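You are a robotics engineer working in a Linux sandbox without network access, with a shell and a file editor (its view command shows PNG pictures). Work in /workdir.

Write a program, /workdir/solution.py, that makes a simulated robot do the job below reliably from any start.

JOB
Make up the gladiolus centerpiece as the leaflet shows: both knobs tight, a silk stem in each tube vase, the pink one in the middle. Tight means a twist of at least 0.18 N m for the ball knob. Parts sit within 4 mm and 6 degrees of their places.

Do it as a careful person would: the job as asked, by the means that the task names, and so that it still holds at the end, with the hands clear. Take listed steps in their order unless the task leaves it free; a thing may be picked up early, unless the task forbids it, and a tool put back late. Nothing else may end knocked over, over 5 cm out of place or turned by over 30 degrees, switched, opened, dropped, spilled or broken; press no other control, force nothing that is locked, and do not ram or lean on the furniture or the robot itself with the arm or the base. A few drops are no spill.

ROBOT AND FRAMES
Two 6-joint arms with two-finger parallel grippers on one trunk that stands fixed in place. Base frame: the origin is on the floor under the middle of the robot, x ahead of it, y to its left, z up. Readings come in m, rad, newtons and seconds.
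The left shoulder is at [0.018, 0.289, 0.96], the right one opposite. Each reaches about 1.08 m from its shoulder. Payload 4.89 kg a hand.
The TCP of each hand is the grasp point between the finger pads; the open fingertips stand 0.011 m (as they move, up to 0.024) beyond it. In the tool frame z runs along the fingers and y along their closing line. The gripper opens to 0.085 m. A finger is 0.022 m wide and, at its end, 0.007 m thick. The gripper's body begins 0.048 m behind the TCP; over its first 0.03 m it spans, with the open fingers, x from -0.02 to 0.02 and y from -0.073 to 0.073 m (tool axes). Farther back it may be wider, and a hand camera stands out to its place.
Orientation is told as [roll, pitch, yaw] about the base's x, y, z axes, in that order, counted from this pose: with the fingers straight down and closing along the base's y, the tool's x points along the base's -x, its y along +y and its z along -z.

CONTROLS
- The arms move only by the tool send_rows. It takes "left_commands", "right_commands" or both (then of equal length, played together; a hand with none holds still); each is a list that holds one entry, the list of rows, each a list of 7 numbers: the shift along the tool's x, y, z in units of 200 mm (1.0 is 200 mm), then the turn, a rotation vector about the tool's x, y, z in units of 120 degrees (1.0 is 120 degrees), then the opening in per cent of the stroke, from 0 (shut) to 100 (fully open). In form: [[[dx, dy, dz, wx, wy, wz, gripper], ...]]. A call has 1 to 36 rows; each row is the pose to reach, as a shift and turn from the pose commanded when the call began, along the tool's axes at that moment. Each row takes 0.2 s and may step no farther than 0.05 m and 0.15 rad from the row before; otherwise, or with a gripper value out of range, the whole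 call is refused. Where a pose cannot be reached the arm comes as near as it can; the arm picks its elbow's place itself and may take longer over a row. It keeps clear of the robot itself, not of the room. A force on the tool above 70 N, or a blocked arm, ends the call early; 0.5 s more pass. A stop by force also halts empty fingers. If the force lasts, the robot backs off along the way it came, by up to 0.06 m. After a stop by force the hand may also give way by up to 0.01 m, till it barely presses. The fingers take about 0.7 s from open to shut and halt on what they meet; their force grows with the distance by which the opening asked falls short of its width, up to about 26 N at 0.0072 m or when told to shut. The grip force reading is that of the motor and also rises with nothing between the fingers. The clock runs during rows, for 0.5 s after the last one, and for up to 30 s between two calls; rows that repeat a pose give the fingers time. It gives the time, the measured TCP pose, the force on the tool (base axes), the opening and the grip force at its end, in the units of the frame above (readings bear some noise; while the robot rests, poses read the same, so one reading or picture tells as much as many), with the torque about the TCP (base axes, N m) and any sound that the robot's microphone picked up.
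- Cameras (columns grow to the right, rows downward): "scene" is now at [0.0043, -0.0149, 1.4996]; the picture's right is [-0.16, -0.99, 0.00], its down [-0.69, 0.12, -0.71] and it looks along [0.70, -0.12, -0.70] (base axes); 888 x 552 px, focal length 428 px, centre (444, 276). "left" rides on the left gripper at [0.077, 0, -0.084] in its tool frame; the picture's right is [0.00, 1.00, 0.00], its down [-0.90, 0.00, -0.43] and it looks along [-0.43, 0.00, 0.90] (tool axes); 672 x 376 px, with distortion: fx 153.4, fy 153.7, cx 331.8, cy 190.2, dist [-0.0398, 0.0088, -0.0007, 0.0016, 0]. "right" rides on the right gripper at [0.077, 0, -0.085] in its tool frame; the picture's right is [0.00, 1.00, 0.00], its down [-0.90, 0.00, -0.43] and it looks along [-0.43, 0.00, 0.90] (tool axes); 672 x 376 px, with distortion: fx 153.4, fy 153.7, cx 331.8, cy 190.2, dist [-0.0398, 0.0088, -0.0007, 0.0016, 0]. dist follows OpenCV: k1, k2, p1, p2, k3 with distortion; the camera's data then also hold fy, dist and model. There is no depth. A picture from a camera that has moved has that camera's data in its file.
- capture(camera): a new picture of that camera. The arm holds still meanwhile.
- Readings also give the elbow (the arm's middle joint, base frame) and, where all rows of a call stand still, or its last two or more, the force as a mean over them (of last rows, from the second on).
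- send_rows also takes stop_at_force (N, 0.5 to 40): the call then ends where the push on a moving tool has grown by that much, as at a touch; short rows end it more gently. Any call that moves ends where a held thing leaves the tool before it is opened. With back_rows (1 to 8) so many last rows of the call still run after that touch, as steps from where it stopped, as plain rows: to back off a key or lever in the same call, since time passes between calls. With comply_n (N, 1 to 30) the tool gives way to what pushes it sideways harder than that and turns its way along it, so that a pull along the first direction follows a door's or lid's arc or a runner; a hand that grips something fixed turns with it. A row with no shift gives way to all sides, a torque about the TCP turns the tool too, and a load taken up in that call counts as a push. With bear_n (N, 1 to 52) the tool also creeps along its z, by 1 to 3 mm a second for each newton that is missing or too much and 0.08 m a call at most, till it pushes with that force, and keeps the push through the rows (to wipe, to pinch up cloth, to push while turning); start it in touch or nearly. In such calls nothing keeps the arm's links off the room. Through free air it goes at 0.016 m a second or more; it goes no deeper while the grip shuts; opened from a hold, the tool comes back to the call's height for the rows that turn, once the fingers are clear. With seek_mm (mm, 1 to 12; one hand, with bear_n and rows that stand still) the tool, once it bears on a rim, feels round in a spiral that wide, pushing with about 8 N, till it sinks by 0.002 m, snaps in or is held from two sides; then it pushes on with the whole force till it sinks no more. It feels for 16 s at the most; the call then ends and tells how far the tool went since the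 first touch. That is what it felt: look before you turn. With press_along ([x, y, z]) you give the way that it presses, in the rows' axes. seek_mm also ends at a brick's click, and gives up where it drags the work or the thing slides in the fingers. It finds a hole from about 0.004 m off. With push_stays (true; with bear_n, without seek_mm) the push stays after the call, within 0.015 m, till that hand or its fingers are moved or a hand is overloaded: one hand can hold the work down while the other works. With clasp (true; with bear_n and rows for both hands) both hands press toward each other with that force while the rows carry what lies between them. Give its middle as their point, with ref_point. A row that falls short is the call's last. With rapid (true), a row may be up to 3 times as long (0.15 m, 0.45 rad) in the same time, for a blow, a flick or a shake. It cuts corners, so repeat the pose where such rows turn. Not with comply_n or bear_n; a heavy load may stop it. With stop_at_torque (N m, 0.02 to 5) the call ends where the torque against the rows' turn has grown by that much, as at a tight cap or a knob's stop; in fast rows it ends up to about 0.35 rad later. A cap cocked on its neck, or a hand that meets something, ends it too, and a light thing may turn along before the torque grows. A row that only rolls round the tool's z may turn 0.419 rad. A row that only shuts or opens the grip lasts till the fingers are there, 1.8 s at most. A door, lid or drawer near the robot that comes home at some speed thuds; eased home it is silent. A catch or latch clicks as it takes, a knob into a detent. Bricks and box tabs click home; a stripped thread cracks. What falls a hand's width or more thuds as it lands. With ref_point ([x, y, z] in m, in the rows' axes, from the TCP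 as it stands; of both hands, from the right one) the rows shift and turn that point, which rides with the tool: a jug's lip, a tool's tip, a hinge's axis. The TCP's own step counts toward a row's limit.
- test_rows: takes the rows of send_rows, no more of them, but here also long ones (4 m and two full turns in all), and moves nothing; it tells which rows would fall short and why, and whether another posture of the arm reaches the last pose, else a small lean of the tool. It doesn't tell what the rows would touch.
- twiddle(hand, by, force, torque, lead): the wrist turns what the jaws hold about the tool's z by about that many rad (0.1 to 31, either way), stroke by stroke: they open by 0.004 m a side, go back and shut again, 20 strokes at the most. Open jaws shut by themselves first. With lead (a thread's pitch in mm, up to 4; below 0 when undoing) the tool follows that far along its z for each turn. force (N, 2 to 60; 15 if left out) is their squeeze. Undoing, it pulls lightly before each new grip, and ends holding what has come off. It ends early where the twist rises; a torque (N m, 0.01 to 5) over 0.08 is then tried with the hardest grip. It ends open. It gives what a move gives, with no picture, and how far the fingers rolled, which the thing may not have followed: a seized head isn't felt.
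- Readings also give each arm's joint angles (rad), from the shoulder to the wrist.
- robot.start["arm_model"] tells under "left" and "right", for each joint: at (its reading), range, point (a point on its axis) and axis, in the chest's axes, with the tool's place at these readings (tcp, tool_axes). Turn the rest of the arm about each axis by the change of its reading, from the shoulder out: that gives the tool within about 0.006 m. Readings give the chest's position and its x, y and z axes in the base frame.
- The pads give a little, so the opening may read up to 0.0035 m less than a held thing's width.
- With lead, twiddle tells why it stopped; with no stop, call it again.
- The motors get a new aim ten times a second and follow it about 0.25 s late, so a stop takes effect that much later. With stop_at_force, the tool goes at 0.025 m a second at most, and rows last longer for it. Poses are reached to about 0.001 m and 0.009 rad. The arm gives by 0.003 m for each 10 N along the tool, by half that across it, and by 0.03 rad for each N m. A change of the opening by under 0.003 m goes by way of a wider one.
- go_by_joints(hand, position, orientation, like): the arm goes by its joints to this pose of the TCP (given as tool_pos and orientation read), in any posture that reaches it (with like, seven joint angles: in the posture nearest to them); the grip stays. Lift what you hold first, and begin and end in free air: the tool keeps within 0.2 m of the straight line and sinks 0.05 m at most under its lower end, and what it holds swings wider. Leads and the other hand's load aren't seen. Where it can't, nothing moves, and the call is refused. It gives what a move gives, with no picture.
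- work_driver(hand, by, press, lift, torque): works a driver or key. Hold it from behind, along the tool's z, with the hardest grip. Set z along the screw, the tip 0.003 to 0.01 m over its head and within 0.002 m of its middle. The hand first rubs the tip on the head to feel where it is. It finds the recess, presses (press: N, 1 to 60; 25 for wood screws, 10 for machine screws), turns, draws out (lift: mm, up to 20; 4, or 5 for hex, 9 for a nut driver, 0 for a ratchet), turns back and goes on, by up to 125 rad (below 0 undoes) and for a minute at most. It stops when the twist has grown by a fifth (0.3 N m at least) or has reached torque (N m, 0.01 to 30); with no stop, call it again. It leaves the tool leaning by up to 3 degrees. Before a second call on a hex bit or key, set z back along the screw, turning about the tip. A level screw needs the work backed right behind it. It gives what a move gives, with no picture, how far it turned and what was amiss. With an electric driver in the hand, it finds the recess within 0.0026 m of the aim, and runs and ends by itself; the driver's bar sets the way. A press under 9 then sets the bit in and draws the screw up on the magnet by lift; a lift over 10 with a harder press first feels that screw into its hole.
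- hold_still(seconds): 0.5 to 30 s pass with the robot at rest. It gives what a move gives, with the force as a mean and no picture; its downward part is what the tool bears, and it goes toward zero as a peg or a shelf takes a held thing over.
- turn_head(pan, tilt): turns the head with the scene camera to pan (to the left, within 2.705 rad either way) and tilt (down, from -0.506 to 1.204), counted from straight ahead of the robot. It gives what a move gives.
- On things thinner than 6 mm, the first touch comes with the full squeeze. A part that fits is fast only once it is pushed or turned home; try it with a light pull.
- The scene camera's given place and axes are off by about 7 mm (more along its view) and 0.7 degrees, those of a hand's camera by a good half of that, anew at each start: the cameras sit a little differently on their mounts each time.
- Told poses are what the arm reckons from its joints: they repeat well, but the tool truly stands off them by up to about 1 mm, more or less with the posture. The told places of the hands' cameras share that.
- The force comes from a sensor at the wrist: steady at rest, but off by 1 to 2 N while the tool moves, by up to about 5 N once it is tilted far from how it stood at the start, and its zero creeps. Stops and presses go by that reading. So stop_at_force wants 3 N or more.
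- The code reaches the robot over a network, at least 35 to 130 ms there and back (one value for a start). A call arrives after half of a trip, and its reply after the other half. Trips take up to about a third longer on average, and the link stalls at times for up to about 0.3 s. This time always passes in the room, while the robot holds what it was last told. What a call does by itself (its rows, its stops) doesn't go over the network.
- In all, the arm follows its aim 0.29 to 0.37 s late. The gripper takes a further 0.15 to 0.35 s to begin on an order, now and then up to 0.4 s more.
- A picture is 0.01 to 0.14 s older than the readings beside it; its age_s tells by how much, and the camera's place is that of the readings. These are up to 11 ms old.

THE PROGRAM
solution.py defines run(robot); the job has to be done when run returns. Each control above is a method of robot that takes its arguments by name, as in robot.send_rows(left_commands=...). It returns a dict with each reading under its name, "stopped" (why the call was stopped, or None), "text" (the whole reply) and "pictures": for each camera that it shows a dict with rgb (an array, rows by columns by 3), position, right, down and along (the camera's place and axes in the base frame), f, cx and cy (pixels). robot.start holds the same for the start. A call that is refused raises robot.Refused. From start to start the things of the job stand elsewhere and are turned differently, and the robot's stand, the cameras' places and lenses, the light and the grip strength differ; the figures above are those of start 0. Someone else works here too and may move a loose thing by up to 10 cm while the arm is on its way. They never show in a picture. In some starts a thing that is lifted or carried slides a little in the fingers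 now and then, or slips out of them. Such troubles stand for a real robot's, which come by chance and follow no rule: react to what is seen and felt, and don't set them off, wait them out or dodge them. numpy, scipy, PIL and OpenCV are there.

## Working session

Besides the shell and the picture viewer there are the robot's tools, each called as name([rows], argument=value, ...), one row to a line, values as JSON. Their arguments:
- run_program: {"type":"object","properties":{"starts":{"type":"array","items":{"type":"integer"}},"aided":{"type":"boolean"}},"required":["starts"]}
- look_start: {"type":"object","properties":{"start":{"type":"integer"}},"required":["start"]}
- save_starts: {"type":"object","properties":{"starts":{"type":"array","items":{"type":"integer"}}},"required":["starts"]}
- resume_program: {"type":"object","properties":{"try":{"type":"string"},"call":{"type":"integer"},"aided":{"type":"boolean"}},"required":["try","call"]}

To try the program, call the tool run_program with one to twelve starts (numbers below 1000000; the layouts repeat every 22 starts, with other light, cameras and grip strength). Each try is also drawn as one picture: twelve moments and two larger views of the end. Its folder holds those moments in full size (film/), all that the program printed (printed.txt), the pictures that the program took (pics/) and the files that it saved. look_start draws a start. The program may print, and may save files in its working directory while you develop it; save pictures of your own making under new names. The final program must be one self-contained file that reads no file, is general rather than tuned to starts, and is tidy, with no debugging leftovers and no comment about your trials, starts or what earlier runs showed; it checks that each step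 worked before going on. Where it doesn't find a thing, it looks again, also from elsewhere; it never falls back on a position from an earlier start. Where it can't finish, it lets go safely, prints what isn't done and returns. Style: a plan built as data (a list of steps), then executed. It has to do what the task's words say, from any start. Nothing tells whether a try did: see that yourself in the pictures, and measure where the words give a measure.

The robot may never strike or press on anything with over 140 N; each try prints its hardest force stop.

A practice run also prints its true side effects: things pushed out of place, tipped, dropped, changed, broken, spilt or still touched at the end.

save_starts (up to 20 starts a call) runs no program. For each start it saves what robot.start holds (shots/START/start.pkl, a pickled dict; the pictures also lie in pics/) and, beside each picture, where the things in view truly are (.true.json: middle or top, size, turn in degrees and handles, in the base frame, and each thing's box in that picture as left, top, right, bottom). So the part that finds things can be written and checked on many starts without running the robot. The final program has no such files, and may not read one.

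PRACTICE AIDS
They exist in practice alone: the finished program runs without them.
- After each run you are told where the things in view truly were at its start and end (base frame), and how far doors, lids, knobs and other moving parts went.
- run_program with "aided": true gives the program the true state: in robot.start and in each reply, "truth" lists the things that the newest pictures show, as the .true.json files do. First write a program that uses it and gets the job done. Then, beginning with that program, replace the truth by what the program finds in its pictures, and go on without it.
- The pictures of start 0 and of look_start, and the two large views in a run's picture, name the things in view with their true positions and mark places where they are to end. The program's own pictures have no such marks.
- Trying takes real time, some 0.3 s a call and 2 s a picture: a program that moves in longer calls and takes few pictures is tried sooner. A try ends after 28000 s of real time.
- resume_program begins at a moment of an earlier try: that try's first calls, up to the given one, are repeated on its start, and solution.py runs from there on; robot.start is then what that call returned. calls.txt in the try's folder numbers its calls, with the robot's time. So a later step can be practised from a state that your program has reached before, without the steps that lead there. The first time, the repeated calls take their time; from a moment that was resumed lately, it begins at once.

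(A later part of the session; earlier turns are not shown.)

run_program(starts=[100,101,102,103,104,105,106,107,108,109,110,111])

```text
start 100: the program ran to its end; ended at 1118 s after 348 calls; force stops 0; side effects: vases rail was dropped, not set down; vases tube0 was dropped, not set down; vases knob0 was dropped, not set down; picture: runs/036_start100/film.png
truly, at the start (base frame, m): vase stand base middle [0.763, -0.117, 0.804], turned 75.0 degrees; top rail middle [0.953, -0.185, 0.746], turned -104.0 degrees; tube vase middle [0.735, 0.12, 0.812], turned 27.0 degrees; silk gladiolus middle [0.843, -0.52, 0.776], turned -94.0 degrees; tube vase middle [0.727, 0.203, 0.812], turned -11.0 degrees; silk gladiolus middle [0.837, -0.595, 0.776], turned -94.0 degrees; tube vase middle [0.882, 0.013, 0.812], turned -2.0 degrees; silk gladiolus middle [0.848, -0.446, 0.776], turned -94.0 degrees; ball knob middle [0.631, 0.064, 0.757], turned -172.0 degrees; ball knob middle [0.727, 0.068, 0.757], turned 45.0 degrees; garage door remote middle [0.76, 0.34, 0.748], turned 7.0 degrees; blue mailer right inner wall middle [0.745, 0.443, 0.741], turned to -0.0 degrees (shut 90.0, open 0.0); blue mailer right wall top middle [0.745, 0.475, 0.741], turned to -0.0 degrees (shut 90.0, open 0.0); blue mailer right outer wall middle [0.745, 0.507, 0.741], turned to -0.0 degrees (shut 90.0, open 0.0); blue mailer right front ear middle [0.671, 0.52, 0.741], turned to -0.0 degrees (shut 90.0, open 0.0); blue mailer right back ear middle [0.819, 0.52, 0.741], turned to 0.0 degrees (shut 90.0, open 0.0)
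truly, at the end (base frame, m): vase stand base middle [0.762, -0.115, 0.804], turned 75.0 degrees; top rail middle [0.762, -0.114, 0.854], turned -105.0 degrees; tube vase middle [0.78, -0.047, 0.824], turned 12.0 degrees; silk gladiolus middle [0.843, -0.52, 0.776], turned -94.0 degrees; tube vase middle [0.762, -0.114, 0.824], turned -69.0 degrees; silk gladiolus middle [0.837, -0.595, 0.776], turned -94.0 degrees; tube vase middle [0.882, 0.013, 0.812], turned -2.0 degrees; silk gladiolus middle [0.848, -0.446, 0.776], turned -94.0 degrees; ball knob middle [0.869, -0.122, 0.753], turned 82.0 degrees; ball knob middle [0.792, -0.001, 0.877], turned -16.0 degrees
truly, parts that move: blue mailer right inner wall turns from 90 (shut) to 0 (open) degrees: -0 at the start, -0 to -0 on the way, -0 at the end; blue mailer right wall top turns from 90 (shut) to 0 (open) degrees: -0 at the start, -0 to -0 on the way, -0 at the end; blue mailer right outer wall turns from 90 (shut) to 0 (open) degrees: -0 at the start, -0 to -0 on the way, -0 at the end; blue mailer right front ear turns from 90 (shut) to 0 (open) degrees: -0 at the start, -0 to -0 on the way, -0 at the end; blue mailer right back ear turns from 90 (shut) to 0 (open) degrees: 0 at the start, 0 to 0 on the way, 0 at the end
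set the rail on the posts: the rail was dropped on purpose
screw a knob onto the far post: the knob was dropped on purpose
screw a knob onto the far post: the knob was dropped on purpose
stand a tube vase in the far hole: the tube vase was dropped on purpose
stand a tube vase in the far hole: the tube vase was dropped on purpose
all found at the end: False
end t1118 cpu 209 calls 348 pics 113

start 101: the program ran to its end; ended at 1483 s after 491 calls; force stops 0; side effects: vases rail was dropped, not set down; vases knob0 was dropped, not set down; vases tube0 was dropped, not set down; picture: runs/036_start101/film.png
truly, at the start (base frame, m): vase stand base middle [0.794, -0.153, 0.804], turned -177.0 degrees; top rail middle [0.881, 0.022, 0.746], turned 176.0 degrees; tube vase middle [0.653, 0.025, 0.812], turned 32.0 degrees; silk gladiolus middle [0.801, -0.41, 0.776], turned -87.0 degrees; tube vase middle [0.814, 0.095, 0.812], turned -71.0 degrees; silk gladiolus middle [0.806, -0.485, 0.776], turned -87.0 degrees; tube vase middle [1.019, 0.109, 0.812], turned -65.0 degrees; silk gladiolus middle [0.797, -0.335, 0.776], turned -87.0 degrees; ball knob middle [0.693, 0.222, 0.757], turned -170.0 degrees; ball knob middle [0.749, -0.049, 0.757], turned -160.0 degrees; garage door remote middle [0.76, 0.39, 0.748], turned 7.0 degrees; blue mailer right inner wall middle [0.745, 0.493, 0.741], turned to -0.0 degrees (shut 90.0, open 0.0); blue mailer right wall top middle [0.745, 0.525, 0.741], turned to -0.0 degrees (shut 90.0, open 0.0); blue mailer right front ear middle [0.671, 0.57, 0.741], turned to -0.0 degrees (shut 90.0, open 0.0); tube holder middle [0.86, 0.145, 0.753], turned -90.0 degrees; blue mailer right outer wall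 middle [0.745, 0.557, 0.741], turned to -0.0 degrees (shut 90.0, open 0.0)
truly, at the end (base frame, m): vase stand base middle [0.774, -0.173, 0.804], turned 174.0 degrees; top rail middle [0.774, -0.173, 0.854], turned 174.0 degrees; tube vase middle [0.844, -0.181, 0.824], turned 37.0 degrees; silk gladiolus middle [0.801, -0.41, 0.776], turned -87.0 degrees; tube vase middle [0.775, -0.173, 0.838], turned -46.0 degrees; silk gladiolus middle [0.806, -0.485, 0.776], turned -87.0 degrees; tube vase middle [0.682, 0.25, 0.812], turned -45.0 degrees; silk gladiolus middle [0.797, -0.335, 0.776], turned -87.0 degrees; ball knob middle [0.802, -0.032, 0.753], turned -113.0 degrees; ball knob middle [0.892, -0.186, 0.877], turned 47.0 degrees
truly, parts that move: blue mailer right inner wall turns from 90 (shut) to 0 (open) degrees: -0 at the start, -0 to -0 on the way, -0 at the end; blue mailer right wall top turns from 90 (shut) to 0 (open) degrees: -0 at the start, -0 to -0 on the way, -0 at the end; blue mailer right front ear turns from 90 (shut) to 0 (open) degrees: -0 at the start, -0 to -0 on the way, -0 at the end; blue mailer right outer wall turns from 90 (shut) to 0 (open) degrees: -0 at the start, -0 to -0 on the way, -0 at the end; blue mailer right back ear turns from 90 (shut) to 0 (open) degrees: 0 at the start, 0 to 0 on the way, 0 at the end
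set the rail on the posts: the rail was dropped on purpose
screw a knob onto the far post: the knob was dropped on purpose
screw a knob onto the far post: the knob was dropped on purpose
stand a tube vase in the far hole: the tube vase was dropped on purpose
stand a tube vase in the middle hole: the tube vase was dropped on purpose
stand a tube vase in the middle hole: something is in the way of the left hand
while emptying the hand: the tube vase found no footing
while emptying the hand: the tube vase found no footing
while emptying the hand: the tube vase found no footing
while emptying the hand: the tube vase found no footing
stand a tube vase in the middle hole: there is nowhere to put the tube vase down
stand a tube vase in the middle hole: something is in the way of the left hand
while emptying the hand: the tube vase found no footing
while emptying the hand: the tube vase found no footing
while emptying the hand: the tube vase found no footing
while emptying the hand: the tube vase found no footing
stand a tube vase in the middle hole: there is nowhere to put the tube vase down
stand a tube vase in the middle hole: something is in the way of the left hand
while emptying the hand: the tube vase found no footing
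while emptying the hand: the tube vase found no footing
while emptying the hand: the tube vase found no footing
while emptying the hand: the tube vase found no footing
stand a tube vase in the middle hole: there is nowhere to put the tube vase down
stand a tube vase in the middle hole: something is in the way of the left hand
while emptying the hand: the tube vase found no footing
while emptying the hand: the tube vase found no footing
while emptying the hand: the tube vase found no footing
while emptying the hand: the tube vase found no footing
stand a tube vase in the middle hole: there is nowhere to put the tube vase down
stand a tube vase in the middle hole: something is in the way of the left hand
GAVE UP stand a tube vase in the middle hole
while emptying the hand: the tube vase found no footing
while emptying the hand: the tube vase found no footing
while emptying the hand: the tube vase found no footing
while emptying the hand: the tube vase found no footing
while clearing up: there is nowhere to put the tube vase down
all found at the end: True
end t1483 cpu 205 calls 491 pics 138

start 102: the program ran to its end; ended at 1134 s after 367 calls; force stops 0; side effects: vases rail was dropped, not set down; vases knob0 was dropped, not set down; vases tube0 was dropped, not set down; picture: runs/036_start102/film.png
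truly, at the start (base frame, m): vase stand base middle [0.867, -0.196, 0.804], turned -175.0 degrees; top rail middle [0.807, 0.084, 0.746], turned -1.0 degrees; tube vase middle [0.647, 0.167, 0.812], turned -178.0 degrees; silk gladiolus middle [0.811, -0.428, 0.776], turned -90.0 degrees; tube vase middle [0.985, 0.134, 0.812], turned 1.0 degrees; silk gladiolus middle [0.811, -0.503, 0.776], turned -90.0 degrees; tube vase middle [0.831, -0.015, 0.812], turned 56.0 degrees; silk gladiolus middle [0.811, -0.353, 0.776], turned -90.0 degrees; ball knob middle [0.689, 0.02, 0.757], turned -87.0 degrees; ball knob middle [0.737, 0.355, 0.757], turned 47.0 degrees; stem rest middle [0.803, -0.428, 0.759], turned -90.0 degrees; tube holder middle [0.86, 0.195, 0.753], turned -90.0 degrees; garage door remote middle [0.76, 0.44, 0.748], turned 7.0 degrees
truly, at the end (base frame, m): vase stand base middle [0.788, -0.197, 0.804], turned 166.0 degrees; top rail middle [0.787, -0.198, 0.854], turned -14.0 degrees; tube vase middle [0.873, -0.086, 0.753], turned 166.0 degrees; silk gladiolus middle [0.811, -0.428, 0.776], turned -90.0 degrees; tube vase middle [0.788, -0.198, 0.824], turned -58.0 degrees; silk gladiolus middle [0.811, -0.503, 0.776], turned -90.0 degrees; tube vase middle [0.855, -0.215, 0.824], turned 72.0 degrees; silk gladiolus middle [0.811, -0.353, 0.776], turned -90.0 degrees; ball knob middle [0.879, 0.075, 0.753], turned -168.0 degrees; ball knob middle [0.903, -0.226, 0.877], turned 96.0 degrees
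truly, parts that move: blue mailer right inner wall turns from 90 (shut) to 0 (open) degrees: -0 at the start, -0 to -0 on the way, -0 at the end; blue mailer right wall top turns from 90 (shut) to 0 (open) degrees: -0 at the start, -0 to -0 on the way, -0 at the end; blue mailer right outer wall turns from 90 (shut) to 0 (open) degrees: -0 at the start, -0 to -0 on the way, -0 at the end; blue mailer right front ear turns from 90 (shut) to 0 (open) degrees: -0 at the start, -0 to -0 on the way, -0 at the end; blue mailer right back ear turns from 90 (shut) to 0 (open) degrees: 0 at the start, 0 to 0 on the way, 0 at the end
set the rail on the posts: the rail was dropped on purpose
screw a knob onto the far post: the knob is not where it was
screw a knob onto the far post: the knob was dropped on purpose
screw a knob onto the far post: the knob was dropped on purpose
stand a tube vase in the far hole: the tube vase was dropped on purpose
stand a tube vase in the far hole: the tube vase was dropped on purpose
all found at the end: True
end t1133 cpu 122 calls 367 pics 123

start 103: the program ran to its end; ended at 1296 s after 396 calls; force stops 0; side effects: vases knob1 on the floor; vases rail was dropped, not set down; vases knob1 was dropped, not set down; vases tube0 was dropped, not set down; picture: runs/036_start103/film.png
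truly, at the start (base frame, m): vase stand base middle [0.801, -0.275, 0.804], turned 25.0 degrees; top rail middle [0.866, -0.086, 0.746], turned 16.0 degrees; tube vase middle [0.648, -0.026, 0.812], turned 165.0 degrees; silk gladiolus middle [0.824, -0.5, 0.776], turned -90.0 degrees; tube vase middle [0.956, 0.031, 0.812], turned 145.0 degrees; silk gladiolus middle [0.824, -0.575, 0.776], turned -90.0 degrees; tube vase middle [0.868, 0.017, 0.812], turned -179.0 degrees; silk gladiolus middle [0.824, -0.425, 0.776], turned -90.0 degrees; ball knob middle [0.795, 0.175, 0.757], turned 120.0 degrees; ball knob middle [0.726, 0.008, 0.757], turned -23.0 degrees; garage door remote middle [0.76, 0.34, 0.748], turned 7.0 degrees; tube holder middle [0.86, 0.095, 0.753], turned -90.0 degrees; stem rest middle [0.816, -0.5, 0.759], turned -90.0 degrees; blue mailer right inner wall middle [0.745, 0.444, 0.741], turned to -0.0 degrees (shut 90.0, open 0.0)
truly, at the end (base frame, m): vase stand base middle [0.802, -0.273, 0.804], turned 24.0 degrees; top rail middle [0.802, -0.274, 0.854], turned 23.0 degrees; tube vase middle [0.802, -0.273, 0.824], turned 110.0 degrees; silk gladiolus middle [0.824, -0.5, 0.776], turned -90.0 degrees; tube vase middle [0.956, 0.031, 0.812], turned 145.0 degrees; silk gladiolus middle [0.824, -0.575, 0.776], turned -90.0 degrees; tube vase middle [0.866, -0.246, 0.824], turned 159.0 degrees; silk gladiolus middle [0.824, -0.425, 0.776], turned -90.0 degrees; ball knob middle [0.91, -0.226, 0.877], turned 50.0 degrees; ball knob middle [0.532, 0.145, 0.015], turned 144.0 degrees
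truly, parts that move: blue mailer right inner wall turns from 90 (shut) to 0 (open) degrees: -0 at the start, -0 to -0 on the way, -0 at the end; blue mailer right wall top turns from 90 (shut) to 0 (open) degrees: -0 at the start, -0 to -0 on the way, -0 at the end; blue mailer right outer wall turns from 90 (shut) to 0 (open) degrees: -0 at the start, -0 to -0 on the way, -0 at the end; blue mailer right front ear turns from 90 (shut) to 0 (open) degrees: -0 at the start, -0 to -0 on the way, -0 at the end; blue mailer right back ear turns from 90 (shut) to 0 (open) degrees: 0 at the start, 0 to 0 on the way, 0 at the end; blue mailer right lid wing turns from 90 (shut) to 0 (open) degrees: 0 at the start, 0 to 0 on the way, 0 at the end
set the rail on the posts: the rail was dropped on purpose
screw a knob onto the far post: the knob was dropped on purpose
screw a knob onto the far post: the knob has slipped out of the right hand
screw a knob onto the far post: the knob was dropped on purpose
stand a tube vase in the far hole: the tube vase was dropped on purpose
stand a tube vase in the far hole: the tube vase was dropped on purpose
stand a tube vase in the far hole: the right hand got no proper grip on the tube vase
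all found at the end: False
end t1296 cpu 248 calls 396 pics 133

start 104: the program ran to its end; ended at 946 s after 299 calls; force stops 0; side effects: vases rail was dropped, not set down; vases tube2 was dropped, not set down; vases tube0 was dropped, not set down; picture: runs/036_start104/film.png
truly, at the start (base frame, m): vase stand base middle [0.943, -0.157, 0.804], turned -119.0 degrees; top rail middle [0.774, -0.054, 0.746], turned -91.0 degrees; tube vase middle [0.889, 0.09, 0.812], turned -17.0 degrees; silk gladiolus middle [0.861, -0.446, 0.776], turned -93.0 degrees; tube vase middle [0.873, 0.207, 0.812], turned -88.0 degrees; silk gladiolus middle [0.857, -0.521, 0.776], turned -93.0 degrees; tube vase middle [0.807, 0.245, 0.812], turned -151.0 degrees; silk gladiolus middle [0.865, -0.371, 0.776], turned -93.0 degrees; ball knob middle [0.688, -0.209, 0.757], turned -49.0 degrees; ball knob middle [0.706, -0.079, 0.757], turned 110.0 degrees; garage door remote middle [0.81, 0.39, 0.748], turned 7.0 degrees; stem rest middle [0.853, -0.446, 0.759], turned -93.0 degrees; blue mailer right inner wall middle [0.795, 0.493, 0.741], turned to -0.0 degrees (shut 90.0, open 0.0); blue mailer right wall top middle [0.795, 0.525, 0.741], turned to -0.0 degrees (shut 90.0, open 0.0); blue mailer right front ear middle [0.721, 0.57, 0.741], turned to -0.0 degrees (shut 90.0, open 0.0); blue mailer right outer wall middle [0.795, 0.557, 0.741], turned to -0.0 degrees (shut 90.0, open 0.0)
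truly, at the end (base frame, m): vase stand base middle [0.863, -0.155, 0.804], turned -74.0 degrees; top rail middle [0.863, -0.154, 0.854], turned 106.0 degrees; tube vase middle [0.945, 0.004, 0.753], turned -74.0 degrees; silk gladiolus middle [0.861, -0.446, 0.776], turned -93.0 degrees; tube vase middle [0.864, -0.154, 0.824], turned -123.0 degrees; silk gladiolus middle [0.857, -0.521, 0.776], turned -93.0 degrees; tube vase middle [0.844, -0.087, 0.824], turned 153.0 degrees; silk gladiolus middle [0.865, -0.371, 0.776], turned -93.0 degrees; ball knob middle [0.831, -0.041, 0.877], turned -21.0 degrees; ball knob middle [0.706, -0.079, 0.757], turned 110.0 degrees
truly, parts that move: blue mailer right inner wall turns from 90 (shut) to 0 (open) degrees: -0 at the start, -0 to -0 on the way, -0 at the end; blue mailer right wall top turns from 90 (shut) to 0 (open) degrees: -0 at the start, -0 to -0 on the way, -0 at the end; blue mailer right front ear turns from 90 (shut) to 0 (open) degrees: -0 at the start, -0 to -0 on the way, -0 at the end; blue mailer right outer wall turns from 90 (shut) to 0 (open) degrees: -0 at the start, -0 to -0 on the way, -0 at the end; blue mailer right back ear turns from 90 (shut) to 0 (open) degrees: 0 at the start, 0 to 0 on the way, 0 at the end
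set the rail on the posts: the rail was dropped on purpose
screw a knob onto the far post: the knob was dropped on purpose
screw a knob onto the far post: the right arm was stopped on its way
stand a tube vase in the far hole: the tube vase was dropped on purpose
stand a tube vase in the far hole: the tube vase was dropped on purpose
all found at the end: True
end t946 cpu 76 calls 299 pics 99

start 105: the program ran to its end; ended at 1282 s after 416 calls; force stops 0; side effects: vases rail was dropped, not set down; vases tube0 was dropped, not set down; vases knob0 was dropped, not set down; vases knob1 was dropped, not set down; picture: runs/036_start105/film.png
truly, at the start (base frame, m): vase stand base middle [0.734, -0.041, 0.804], turned -87.0 degrees; top rail middle [0.774, 0.137, 0.746], turned -179.0 degrees; tube vase middle [0.664, 0.223, 0.812], turned -133.0 degrees; silk gladiolus middle [0.826, -0.329, 0.776], turned -84.0 degrees; tube vase middle [0.782, 0.381, 0.812], turned 48.0 degrees; silk gladiolus middle [0.833, -0.403, 0.776], turned -84.0 degrees; tube vase middle [0.916, 0.023, 0.812], turned 132.0 degrees; silk gladiolus middle [0.819, -0.254, 0.776], turned -84.0 degrees; ball knob middle [0.68, 0.346, 0.757], turned -87.0 degrees; ball knob middle [0.716, 0.272, 0.757], turned -128.0 degrees; stem rest middle [0.818, -0.329, 0.759], turned -84.0 degrees; garage door remote middle [0.76, 0.49, 0.748], turned 7.0 degrees
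truly, at the end (base frame, m): vase stand base middle [0.734, -0.04, 0.804], turned -87.0 degrees; top rail middle [0.733, -0.04, 0.854], turned 93.0 degrees; tube vase middle [0.734, -0.04, 0.825], turned -93.0 degrees; silk gladiolus middle [0.826, -0.329, 0.776], turned -84.0 degrees; tube vase middle [0.73, 0.03, 0.825], turned -14.0 degrees; silk gladiolus middle [0.833, -0.403, 0.776], turned -84.0 degrees; tube vase middle [0.916, 0.023, 0.812], turned 132.0 degrees; silk gladiolus middle [0.819, -0.254, 0.776], turned -84.0 degrees; ball knob middle [0.727, 0.078, 0.877], turned -40.0 degrees; ball knob middle [0.797, 0.007, 0.757], turned -157.0 degrees
truly, parts that move: blue mailer right inner wall turns from 90 (shut) to 0 (open) degrees: -0 at the start, -0 to -0 on the way, -0 at the end; blue mailer right wall top turns from 90 (shut) to 0 (open) degrees: -0 at the start, -0 to -0 on the way, -0 at the end; blue mailer right outer wall turns from 90 (shut) to 0 (open) degrees: -0 at the start, -0 to -0 on the way, -0 at the end; blue mailer right front ear turns from 90 (shut) to 0 (open) degrees: -0 at the start, -0 to -0 on the way, -0 at the end; blue mailer right back ear turns from 90 (shut) to 0 (open) degrees: 0 at the start, 0 to 0 on the way, 0 at the end
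set the rail on the posts: the rail was dropped on purpose
set the rail on the posts: the rail had to be dragged clear first
screw a knob onto the far post: the knob is not where it was
screw a knob onto the far post: the knob was dropped on purpose
screw a knob onto the far post: the knob was dropped on purpose
stand a tube vase in the far hole: the tube vase was dropped on purpose
stand a tube vase in the far hole: the tube vase was dropped on purpose
all found at the end: True
end t1282 cpu 173 calls 416 pics 132

start 106: the program ran to its end; ended at 1057 s after 327 calls; force stops 0; side effects: vases knob1 was dropped, not set down; vases tube0 was dropped, not set down; picture: runs/036_start106/film.png
truly, at the start (base frame, m): vase stand base middle [0.823, -0.203, 0.804], turned 15.0 degrees; top rail middle [0.809, -0.013, 0.746], turned 163.0 degrees; tube vase middle [0.813, 0.245, 0.812], turned -152.0 degrees; silk gladiolus middle [0.908, -0.46, 0.776], turned -73.0 degrees; tube vase middle [0.937, 0.215, 0.812], turned -84.0 degrees; silk gladiolus middle [0.931, -0.532, 0.776], turned -73.0 degrees; tube vase middle [1.047, 0.04, 0.812], turned -179.0 degrees; silk gladiolus middle [0.886, -0.388, 0.776], turned -73.0 degrees; ball knob middle [0.78, 0.191, 0.757], turned -179.0 degrees; ball knob middle [0.731, 0.175, 0.757], turned 20.0 degrees; garage door remote middle [0.81, 0.39, 0.748], turned 7.0 degrees; blue mailer right inner wall middle [0.795, 0.493, 0.741], turned to -0.0 degrees (shut 90.0, open 0.0); blue mailer right wall top middle [0.795, 0.525, 0.741], turned to -0.0 degrees (shut 90.0, open 0.0); blue mailer right front ear middle [0.721, 0.57, 0.741], turned to -0.0 degrees (shut 90.0, open 0.0); blue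 mailer right outer wall middle [0.795, 0.557, 0.741], turned to -0.0 degrees (shut 90.0, open 0.0)
truly, at the end (base frame, m): vase stand base middle [0.803, -0.222, 0.804], turned 59.0 degrees; top rail middle [0.803, -0.222, 0.854], turned -121.0 degrees; tube vase middle [0.839, -0.162, 0.824], turned 167.0 degrees; silk gladiolus middle [0.908, -0.46, 0.776], turned -73.0 degrees; tube vase middle [0.802, -0.222, 0.824], turned -128.0 degrees; silk gladiolus middle [0.931, -0.532, 0.776], turned -73.0 degrees; tube vase middle [1.047, 0.04, 0.812], turned -179.0 degrees; silk gladiolus middle [0.886, -0.388, 0.776], turned -73.0 degrees; ball knob middle [0.864, -0.121, 0.877], turned 104.0 degrees; ball knob middle [0.881, -0.233, 0.753], turned 60.0 degrees
truly, parts that move: blue mailer right inner wall turns from 90 (shut) to 0 (open) degrees: -0 at the start, -0 to -0 on the way, -0 at the end; blue mailer right wall top turns from 90 (shut) to 0 (open) degrees: -0 at the start, -0 to -0 on the way, -0 at the end; blue mailer right front ear turns from 90 (shut) to 0 (open) degrees: -0 at the start, -0 to -0 on the way, -0 at the end; blue mailer right outer wall turns from 90 (shut) to 0 (open) degrees: -0 at the start, -0 to -0 on the way, -0 at the end; blue mailer right back ear turns from 90 (shut) to 0 (open) degrees: 0 at the start, 0 to 0 on the way, 0 at the end; blue mailer right lid wing turns from 90 (shut) to 0 (open) degrees: 0 at the start, 0 to 0 on the way, 0 at the end
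set the rail on the posts: the rail was dropped on purpose
screw a knob onto the far post: the knob was dropped on purpose
screw a knob onto the far post: the knob was dropped on purpose
stand a tube vase in the far hole: the tube vase was dropped on purpose
stand a tube vase in the far hole: the tube vase was dropped on purpose
all found at the end: False
end t1057 cpu 147 calls 327 pics 107

start 107: the program ran to its end; ended at 1062 s after 309 calls; force stops 0; side effects: vases knob1 was dropped, not set down; vases tube0 was dropped, not set down; vases rail was dropped, not set down; vases tube1 was dropped, not set down; picture: runs/036_start107/film.png
truly, at the start (base frame, m): vase stand base middle [0.811, -0.122, 0.804], turned -87.0 degrees; top rail middle [0.7, -0.109, 0.746], turned -99.0 degrees; tube vase middle [0.731, 0.189, 0.812], turned 54.0 degrees; silk gladiolus middle [0.911, -0.423, 0.776], turned -93.0 degrees; tube vase middle [0.894, 0.104, 0.812], turned -89.0 degrees; silk gladiolus middle [0.907, -0.498, 0.776], turned -93.0 degrees; tube vase middle [0.92, -0.177, 0.812], turned 179.0 degrees; silk gladiolus middle [0.914, -0.348, 0.776], turned -93.0 degrees; ball knob middle [0.639, 0.144, 0.757], turned 59.0 degrees; ball knob middle [0.682, 0.355, 0.757], turned -72.0 degrees
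truly, at the end (base frame, m): vase stand base middle [0.81, -0.12, 0.804], turned -89.0 degrees; top rail middle [0.811, -0.12, 0.854], turned -89.0 degrees; tube vase middle [0.809, -0.05, 0.824], turned 60.0 degrees; silk gladiolus middle [0.911, -0.423, 0.776], turned -93.0 degrees; tube vase middle [0.811, -0.12, 0.824], turned -91.0 degrees; silk gladiolus middle [0.907, -0.498, 0.776], turned -93.0 degrees; tube vase middle [0.996, -0.174, 0.8], turned 134.0 degrees; silk gladiolus middle [0.914, -0.348, 0.776], turned -93.0 degrees; ball knob middle [0.808, -0.002, 0.877], turned -17.0 degrees; ball knob middle [0.777, 0.13, 0.753], turned -177.0 degrees
truly, parts that move: blue mailer right inner wall turns from 90 (shut) to 0 (open) degrees: -0 at the start, -0 to -0 on the way, -0 at the end; blue mailer right wall top turns from 90 (shut) to 0 (open) degrees: -0 at the start, -0 to -0 on the way, -0 at the end; blue mailer right outer wall turns from 90 (shut) to 0 (open) degrees: -0 at the start, -0 to -0 on the way, -0 at the end; blue mailer right front ear turns from 90 (shut) to 0 (open) degrees: -0 at the start, -0 to -0 on the way, -0 at the end; blue mailer right back ear turns from 90 (shut) to 0 (open) degrees: 0 at the start, 0 to 0 on the way, 0 at the end
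set the rail on the posts: the rail was dropped on purpose
set the rail on the posts: the rail has slipped out of the right hand
screw a knob onto the far post: the knob was dropped on purpose
screw a knob onto the far post: the knob was dropped on purpose
stand a tube vase in the far hole: the tube vase was dropped on purpose
stand a tube vase in the middle hole: the tube vase was dropped on purpose
all found at the end: True
end t1062 cpu 218 calls 309 pics 109

start 108: the program ran to its end; ended at 1122 s after 350 calls; force stops 0; side effects: vases tube0 broken; picture: runs/036_start108/film.png
truly, at the start (base frame, m): vase stand base middle [0.801, -0.082, 0.804], turned -65.0 degrees; top rail middle [1.008, 0.138, 0.746], turned -87.0 degrees; tube vase middle [0.647, 0.072, 0.812], turned 44.0 degrees; silk gladiolus middle [0.801, -0.438, 0.776], turned -91.0 degrees; tube vase middle [0.644, 0.309, 0.812], turned -108.0 degrees; silk gladiolus middle [0.799, -0.513, 0.776], turned -91.0 degrees; tube vase middle [0.957, -0.09, 0.812], turned -41.0 degrees; silk gladiolus middle [0.802, -0.363, 0.776], turned -91.0 degrees; ball knob middle [0.721, 0.152, 0.757], turned 73.0 degrees; ball knob middle [0.75, 0.099, 0.757], turned 12.0 degrees; garage door remote middle [0.76, 0.44, 0.748], turned 7.0 degrees; tube holder middle [0.86, 0.195, 0.753], turned -90.0 degrees; blue mailer right inner wall middle [0.745, 0.544, 0.741], turned to -0.0 degrees (shut 90.0, open 0.0)
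truly, at the end (base frame, m): vase stand base middle [0.841, -0.144, 0.804], turned -30.0 degrees; top rail middle [0.841, -0.145, 0.854], turned -30.0 degrees; tube vase middle [1.3, -12.0, -59.928], turned 54.0 degrees; silk gladiolus middle [0.804, -0.449, 0.776], turned -92.0 degrees; tube vase middle [0.901, -0.179, 0.824], turned -138.0 degrees; silk gladiolus middle [0.801, -0.523, 0.776], turned -93.0 degrees; tube vase middle [0.841, -0.145, 0.824], turned -11.0 degrees; silk gladiolus middle [0.81, -0.385, 0.778], turned -87.0 degrees; ball knob middle [0.879, -0.082, 0.753], turned 134.0 degrees; ball knob middle [0.943, -0.203, 0.877], turned -76.0 degrees
truly, parts that move: blue mailer right inner wall turns from 90 (shut) to 0 (open) degrees: -0 at the start, -0 to -0 on the way, -0 at the end; blue mailer right wall top turns from 90 (shut) to 0 (open) degrees: -0 at the start, -0 to -0 on the way, -0 at the end; blue mailer right outer wall turns from 90 (shut) to 0 (open) degrees: -0 at the start, -0 to -0 on the way, -0 at the end; blue mailer right front ear turns from 90 (shut) to 0 (open) degrees: -0 at the start, -0 to -0 on the way, -0 at the end; blue mailer right back ear turns from 90 (shut) to 0 (open) degrees: 0 at the start, 0 to 0 on the way, 0 at the end; blue mailer right lid wing turns from 90 (shut) to 0 (open) degrees: 0 at the start, 0 to 0 on the way, 0 at the end
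set the rail on the posts: the rail was dropped on purpose
screw a knob onto the far post: the knob was dropped on purpose
screw a knob onto the far post: the knob was dropped on purpose
stand a tube vase in the far hole: the tube vase was dropped on purpose
stand a tube vase in the far hole: the tube vase was dropped on purpose
stand a tube vase in the far hole: the base is not in sight
all found at the end: False
end t1122 cpu 187 calls 350 pics 117

start 109: the program ran to its end; ended at 550 s after 176 calls; force stops 0; side effects: none; picture: runs/036_start109/film.png
truly, at the start (base frame, m): vase stand base middle [0.825, -0.194, 0.804], turned 179.0 degrees; top rail middle [0.931, 0.299, 0.746], turned 166.0 degrees; tube vase middle [0.825, 0.098, 0.812], turned 23.0 degrees; silk gladiolus middle [0.851, -0.407, 0.776], turned -81.0 degrees; tube vase middle [0.86, -0.017, 0.812], turned -98.0 degrees; silk gladiolus middle [0.863, -0.481, 0.776], turned -81.0 degrees; tube vase middle [1.001, 0.206, 0.812], turned 101.0 degrees; silk gladiolus middle [0.839, -0.333, 0.776], turned -81.0 degrees; ball knob middle [0.716, 0.287, 0.757], turned -177.0 degrees; ball knob middle [0.755, -0.051, 0.757], turned -121.0 degrees; garage door remote middle [0.76, 0.44, 0.748], turned 7.0 degrees; blue mailer right inner wall middle [0.745, 0.543, 0.741], turned to -0.0 degrees (shut 90.0, open 0.0); blue mailer right wall top middle [0.745, 0.575, 0.741], turned to -0.0 degrees (shut 90.0, open 0.0); stem rest middle [0.844, -0.409, 0.759], turned -81.0 degrees; blue mailer right front ear middle [0.671, 0.62, 0.741], turned to -0.0 degrees (shut 90.0, open 0.0); blue mailer right outer wall middle [0.745, 0.607, 0.741], turned to -0.0 degrees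 (shut 90.0, open 0.0)
truly, at the end (base frame, m): vase stand base middle [0.825, -0.194, 0.804], turned 179.0 degrees; top rail middle [0.82, -0.288, 0.763], turned -174.0 degrees; tube vase middle [0.825, 0.098, 0.812], turned 23.0 degrees; silk gladiolus middle [0.851, -0.408, 0.776], turned -81.0 degrees; tube vase middle [0.86, -0.017, 0.812], turned -98.0 degrees; silk gladiolus middle [0.863, -0.482, 0.776], turned -81.0 degrees; tube vase middle [1.001, 0.206, 0.812], turned 101.0 degrees; silk gladiolus middle [0.84, -0.334, 0.776], turned -81.0 degrees; ball knob middle [0.716, 0.287, 0.757], turned -177.0 degrees; ball knob middle [0.755, -0.051, 0.757], turned -121.0 degrees
truly, parts that move: blue mailer right inner wall turns from 90 (shut) to 0 (open) degrees: -0 at the start, -0 to -0 on the way, -0 at the end; blue mailer right wall top turns from 90 (shut) to 0 (open) degrees: -0 at the start, -0 to -0 on the way, -0 at the end; blue mailer right front ear turns from 90 (shut) to 0 (open) degrees: -0 at the start, -0 to -0 on the way, -0 at the end; blue mailer right outer wall turns from 90 (shut) to 0 (open) degrees: -0 at the start, -0 to -0 on the way, -0 at the end; blue mailer right back ear turns from 90 (shut) to 0 (open) degrees: 0 at the start, 0 to 0 on the way, 0 at the end; blue mailer right lid wing turns from 90 (shut) to 0 (open) degrees: 0 at the start, 0 to 0 on the way, 0 at the end
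set the rail on the posts: the rail was dropped on purpose
set the rail on the posts: no such rail is in sight
set the rail on the posts: the base is not in sight
set the rail on the posts: the base is not in sight
set the rail on the posts: the rail was dropped on purpose
set the rail on the posts: no such rail is in sight
GAVE UP set the rail on the posts
all found at the end: False
end t550 cpu 136 calls 176 pics 72

start 110: the program ran to its end; ended at 1180 s after 372 calls; force stops 0; side effects: vases tube2 was dropped, not set down; vases tube0 was dropped, not set down; vases knob0 was dropped, not set down; vases rail was dropped, not set down; picture: runs/036_start110/film.png
truly, at the start (base frame, m): vase stand base middle [0.824, -0.288, 0.804], turned 2.0 degrees; top rail middle [0.86, -0.182, 0.746], turned 173.0 degrees; tube vase middle [0.66, 0.052, 0.812], turned -74.0 degrees; silk gladiolus middle [0.819, -0.533, 0.776], turned -83.0 degrees; tube vase middle [0.796, 0.188, 0.812], turned -80.0 degrees; silk gladiolus middle [0.828, -0.608, 0.776], turned -83.0 degrees; tube vase middle [0.831, -0.01, 0.812], turned 17.0 degrees; silk gladiolus middle [0.809, -0.459, 0.776], turned -83.0 degrees; ball knob middle [0.652, -0.099, 0.757], turned 46.0 degrees; ball knob middle [0.732, 0.186, 0.757], turned 175.0 degrees; garage door remote middle [0.76, 0.34, 0.748], turned 7.0 degrees
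truly, at the end (base frame, m): vase stand base middle [0.794, -0.287, 0.804], turned -8.0 degrees; top rail middle [0.793, -0.287, 0.854], turned 172.0 degrees; tube vase middle [0.892, -0.168, 0.753], turned -6.0 degrees; silk gladiolus middle [0.819, -0.533, 0.776], turned -83.0 degrees; tube vase middle [0.793, -0.287, 0.824], turned -58.0 degrees; silk gladiolus middle [0.828, -0.608, 0.776], turned -83.0 degrees; tube vase middle [0.862, -0.296, 0.824], turned 42.0 degrees; silk gladiolus middle [0.809, -0.459, 0.776], turned -83.0 degrees; ball knob middle [0.842, -0.231, 0.757], turned 100.0 degrees; ball knob middle [0.911, -0.303, 0.877], turned -75.0 degrees
truly, parts that move: blue mailer right inner wall turns from 90 (shut) to 0 (open) degrees: -0 at the start, -0 to -0 on the way, -0 at the end; blue mailer right wall top turns from 90 (shut) to 0 (open) degrees: -0 at the start, -0 to -0 on the way, -0 at the end; blue mailer right outer wall turns from 90 (shut) to 0 (open) degrees: -0 at the start, -0 to -0 on the way, -0 at the end; blue mailer right front ear turns from 90 (shut) to 0 (open) degrees: -0 at the start, -0 to -0 on the way, -0 at the end; blue mailer right back ear turns from 90 (shut) to 0 (open) degrees: 0 at the start, 0 to 0 on the way, 0 at the end
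set the rail on the posts: the rail was dropped on purpose
screw a knob onto the far post: the knob was dropped on purpose
screw a knob onto the far post: the knob was dropped on purpose
stand a tube vase in the far hole: the tube vase was dropped on purpose
stand a tube vase in the far hole: the right hand got no proper grip on the tube vase
stand a tube vase in the far hole: the tube vase was dropped on purpose
all found at the end: True
end t1180 cpu 204 calls 372 pics 123

start 111: the program ran to its end; ended at 1189 s after 353 calls; force stops 0; side effects: none; picture: runs/036_start111/film.png
truly, at the start (base frame, m): vase stand base middle [0.76, -0.173, 0.804], turned 44.0 degrees; top rail middle [0.79, 0.003, 0.746], turned 3.0 degrees; tube vase middle [0.674, 0.214, 0.812], turned 87.0 degrees; silk gladiolus middle [0.827, -0.484, 0.776], turned -81.0 degrees; tube vase middle [0.827, 0.229, 0.812], turned 173.0 degrees; silk gladiolus middle [0.839, -0.558, 0.776], turned -81.0 degrees; tube vase middle [0.975, 0.004, 0.812], turned -166.0 degrees; silk gladiolus middle [0.816, -0.41, 0.776], turned -81.0 degrees; ball knob middle [0.769, 0.214, 0.757], turned -154.0 degrees; ball knob middle [0.703, 0.108, 0.757], turned -91.0 degrees; garage door remote middle [0.76, 0.39, 0.748], turned 7.0 degrees; blue mailer right inner wall middle [0.745, 0.493, 0.741], turned to -0.0 degrees (shut 90.0, open 0.0); blue mailer right wall top middle [0.745, 0.525, 0.741], turned to -0.0 degrees (shut 90.0, open 0.0); blue mailer right front ear middle [0.671, 0.57, 0.741], turned to -0.0 degrees (shut 90.0, open 0.0); tube holder middle [0.86, 0.145, 0.753], turned -90.0 degrees
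truly, at the end (base frame, m): vase stand base middle [0.761, -0.171, 0.804], turned 44.0 degrees; top rail middle [0.761, -0.171, 0.854], turned 43.0 degrees; tube vase middle [0.811, -0.122, 0.824], turned 87.0 degrees; silk gladiolus middle [0.827, -0.484, 0.776], turned -81.0 degrees; tube vase middle [0.761, -0.172, 0.824], turned 126.0 degrees; silk gladiolus middle [0.839, -0.558, 0.776], turned -81.0 degrees; tube vase middle [0.975, 0.004, 0.812], turned -166.0 degrees; silk gladiolus middle [0.816, -0.41, 0.776], turned -81.0 degrees; ball knob middle [0.847, -0.09, 0.877], turned 41.0 degrees; ball knob middle [0.887, 0.081, 0.753], turned -49.0 degrees
truly, parts that move: blue mailer right inner wall turns from 90 (shut) to 0 (open) degrees: -0 at the start, -0 to -0 on the way, -0 at the end; blue mailer right wall top turns from 90 (shut) to 0 (open) degrees: -0 at the start, -0 to -0 on the way, -0 at the end; blue mailer right front ear turns from 90 (shut) to 0 (open) degrees: -0 at the start, -0 to -0 on the way, -0 at the end; blue mailer right outer wall turns from 90 (shut) to 0 (open) degrees: -0 at the start, -0 to -0 on the way, -0 at the end; blue mailer right back ear turns from 90 (shut) to 0 (open) degrees: 0 at the start, 0 to 0 on the way, 0 at the end
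set the rail on the posts: the rail was dropped on purpose
screw a knob onto the far post: the knob has slipped out of the right hand
screw a knob onto the far post: the right arm was stopped on its way
screw a knob onto the far post: the knob was dropped on purpose
screw a knob onto the far post: the knob was dropped on purpose
stand a tube vase in the far hole: the tube vase was dropped on purpose
stand a tube vase in the far hole: the tube vase was dropped on purpose
all found at the end: True
end t1189 cpu 228 calls 353 pics 117
```

```bash
cd /workdir
grep -h "FORCED" runs/036_start*/log.txt | awk '{print $4,$5,$6,$7,$8,$9}' | grep tube | tr '\n' ';'; echo; grep -n "FORCED\|SOUND\|not in sight\|best stand\|best base\|STEP" runs/036_start108/log.txt | cut -c1-170 | tail -22
```

```text
tube vase [0.731 0.117 0.876] call;tube vase [0.73 0.116 0.96 ];tube vase [ 0.843 -0.182 0.976];tube vase [ 0.773 -0.174 0.952];tube vase [ 0.855 -0.115 0.899];tube vase [ 0.855 -0.165 0.974];tube vase [ 0.788 -0.166 0.999];tube vase [ 0.867 -0.306 1.001];tube vase [ 0.85 -0.024 1.049];tube vase [0.819 0.198 1.064] call;tube vase [0.741 0.164 1.002] call;tube vase [0.73 0.03 0.957] call;tube vase [0.782 0.103 1.005] call;tube vase [ 0.838 -0.161 0.991];tube vase [ 0.809 -0.05 0.958];tube vase [ 0.811 -0.12 0.942];tube vase [ 0.827 -0.145 0.949];tube vase [ 0.83 -0.146 0.83;tube vase [ 0.86 -0.248 0.96;tube vase [ 0.832 -0.01 1.003];tube vase [ 0.813 -0.222 0.898];tube vase [ 0.811 -0.123 0.942];
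1:   0.0 STEP find the parts call 0
2:   best base 0.29 ('(0.8018 -0.0787 0.7398 y114.7)', 0) 
12:   best base 0.82 ('(0.8020 -0.0816 0.7398 y115.0)', 0) 
23:  56.4 STEP set the rail on the posts call 21
33: 122.1  FORCED DROP rail [ 0.826 -0.07   0.9  ] call 37
35:   best stand 0.00 None 
36:   best base 0.81 ('(0.8020 -0.0815 0.7398 y115.1)', 0) 
58: 242.4 STEP screw a knob onto the far post call 83
64: 280.0  FORCED DROP knob [ 0.852 -0.089  0.91 ] call 96
66:   best stand 0.54 ('(0.8016 -0.0821 0.7398 y115.1)', 0) 
85: 402.3  FORCED DROP knob [ 0.852 -0.189  0.96 ] call 133
87:   best stand 0.57 ('(0.8015 -0.0820 0.7398 y115.1)', 0) 
106: 660.0 STEP stand a tube vase in the far hole call 172
116: 691.9  FORCED DROP tube vase [ 0.827 -0.145  0.949] call 186
118:   best stand 0.61 ('(0.8004 -0.0824 0.7399 y114.3)', 0) 
135: 800.2  FORCED DROP tube vase [ 0.83  -0.146  0.83 ] call 222
137:   best stand 0.00 None 
138:stand a tube vase in the far hole: the base is not in sight
139:   best stand 0.28 ('(0.8411 -0.1444 0.7401 y150.3)', 0) 
152: 944.4   SOUND heard: crash
169:1006.2 STEP stand a tube vase in the middle hole call 298
186:   best stand 0.60 ('(0.8411 -0.1449 0.7399 y150.4)', 0) 
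```

```bash
cd /workdir; grep -n "" runs/036_start109/log.txt | sed -n '20,200p' | grep -v "best tube\|best stem\|best knob" | cut -c1-160
```

```text
23:  55.0 STEP set the rail on the posts call 21
24:  55.0  take rail left c1.6 p0.45 x-0.041 r0.00 (0.9302 0.2990 0.7400 y165.9) -> (0.8251 -0.1937 0.8477 y-1.2) cpu 28
25:  88.8   confirm p10 rail True a0.94 n208 d0.7 (0.9306 0.2992 0.7400 y165.8)
26:  97.5   confirm p11 rail True a0.94 n208 d0.2 (0.9305 0.2994 0.7399 y165.8)
27: 103.0   gripped w0.0461 33.3 [ 0.9 -0.2 -0.6] call 30
28: 106.3   in hand p12 a0.86 n183 [0.2 0.5 0.1] [ 0. -0. -2.] 
29: 114.6   in hand p13 a0.82 n183 [0.2 0.6 0. ] [ 1. -0. -2.] 
30: 114.6   confirm p13 base True a0.92 n141 d0.4 (0.8253 -0.1936 0.7395 y-1.1)
31: 118.1  FORCED DROP rail [ 0.825 -0.193  0.948] call 35
32:set the rail on the posts: the rail was dropped on purpose
33:   best stand 0.00 None 
34:   best base 0.36 ('(0.8251 -0.1937 0.7397 y178.8)', 0) 
35:   best rail 0.00 None 
36:   best rail 0.00 None 
46:set the rail on the posts: no such rail is in sight
47:   best stand 0.00 None 
48:   best base 0.00 None 
49:set the rail on the posts: the base is not in sight
50:   best stand 0.00 None 
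51:   best base 0.00 None 
52:set the rail on the posts: the base is not in sight
53:   best stand 0.00 None 
54:   best base 0.40 ('(0.8250 -0.1939 0.7398 y-1.2)', 0) 
55:   best rail 0.00 None 
56:   best rail 0.27 ('(0.8251 -0.1940 0.8645 b89 t0.82)', 8) 
66: 363.6  take rail right c7.4 p0.15 x-0.002 r0.00 (0.8251 -0.1940 0.8645 b89 t0.82) -> (0.8250 -0.1939 0.8478 y-1.2) cpu 89
67: 394.1   confirm p50 rail True a0.66 n208 d0.4 (0.8250 -0.1937 0.8645 b89 t0.82)
68: 402.7   confirm p51 rail True a0.70 n196 d0.0 (0.8251 -0.1937 0.8645 b89 t0.82)
69: 408.2   gripped w0.0461 33.1 [ 0.  -0.7  0.1] call 127
70: 411.5   in hand p52 a0.68 n160 [0.5 0.1 0.1] [ 0. -0. -1.] 
71: 416.2   in hand p53 a0.80 n160 [-0.1  0.   0.4] [-0. -0. -1.] 
72: 416.2   confirm p53 base True a0.91 n200 d0.3 (0.8250 -0.1939 0.7398 y-1.3)
73: 420.9   in hand p54 a0.81 n161 [-0.1  0.1  0.4] [-0.  0. -2.] 
74: 420.9   confirm p54 base True a0.00 n0 d0.0 (0.8250 -0.1939 0.7398 y-1.3)
75: 422.3  FORCED DROP rail [ 0.821 -0.207  0.911] call 134
76:set the rail on the posts: the rail was dropped on purpose
77:   best stand 0.00 None 
78:   best base 0.81 ('(0.8252 -0.1939 0.7396 y-1.3)', 0) 
79:   best rail 0.00 None 
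80:   best rail 0.00 None 
90:set the rail on the posts: no such rail is in sight
91:GAVE UP set the rail on the posts
92:   best base 0.82 ('(0.8250 -0.1939 0.7397 y-1.2)', 0) 
93:   best rail 0.00 None 
94:   best rail 0.00 None 
104:all found at the end: False
105:end t550 cpu 136 calls 176 pics 72
```

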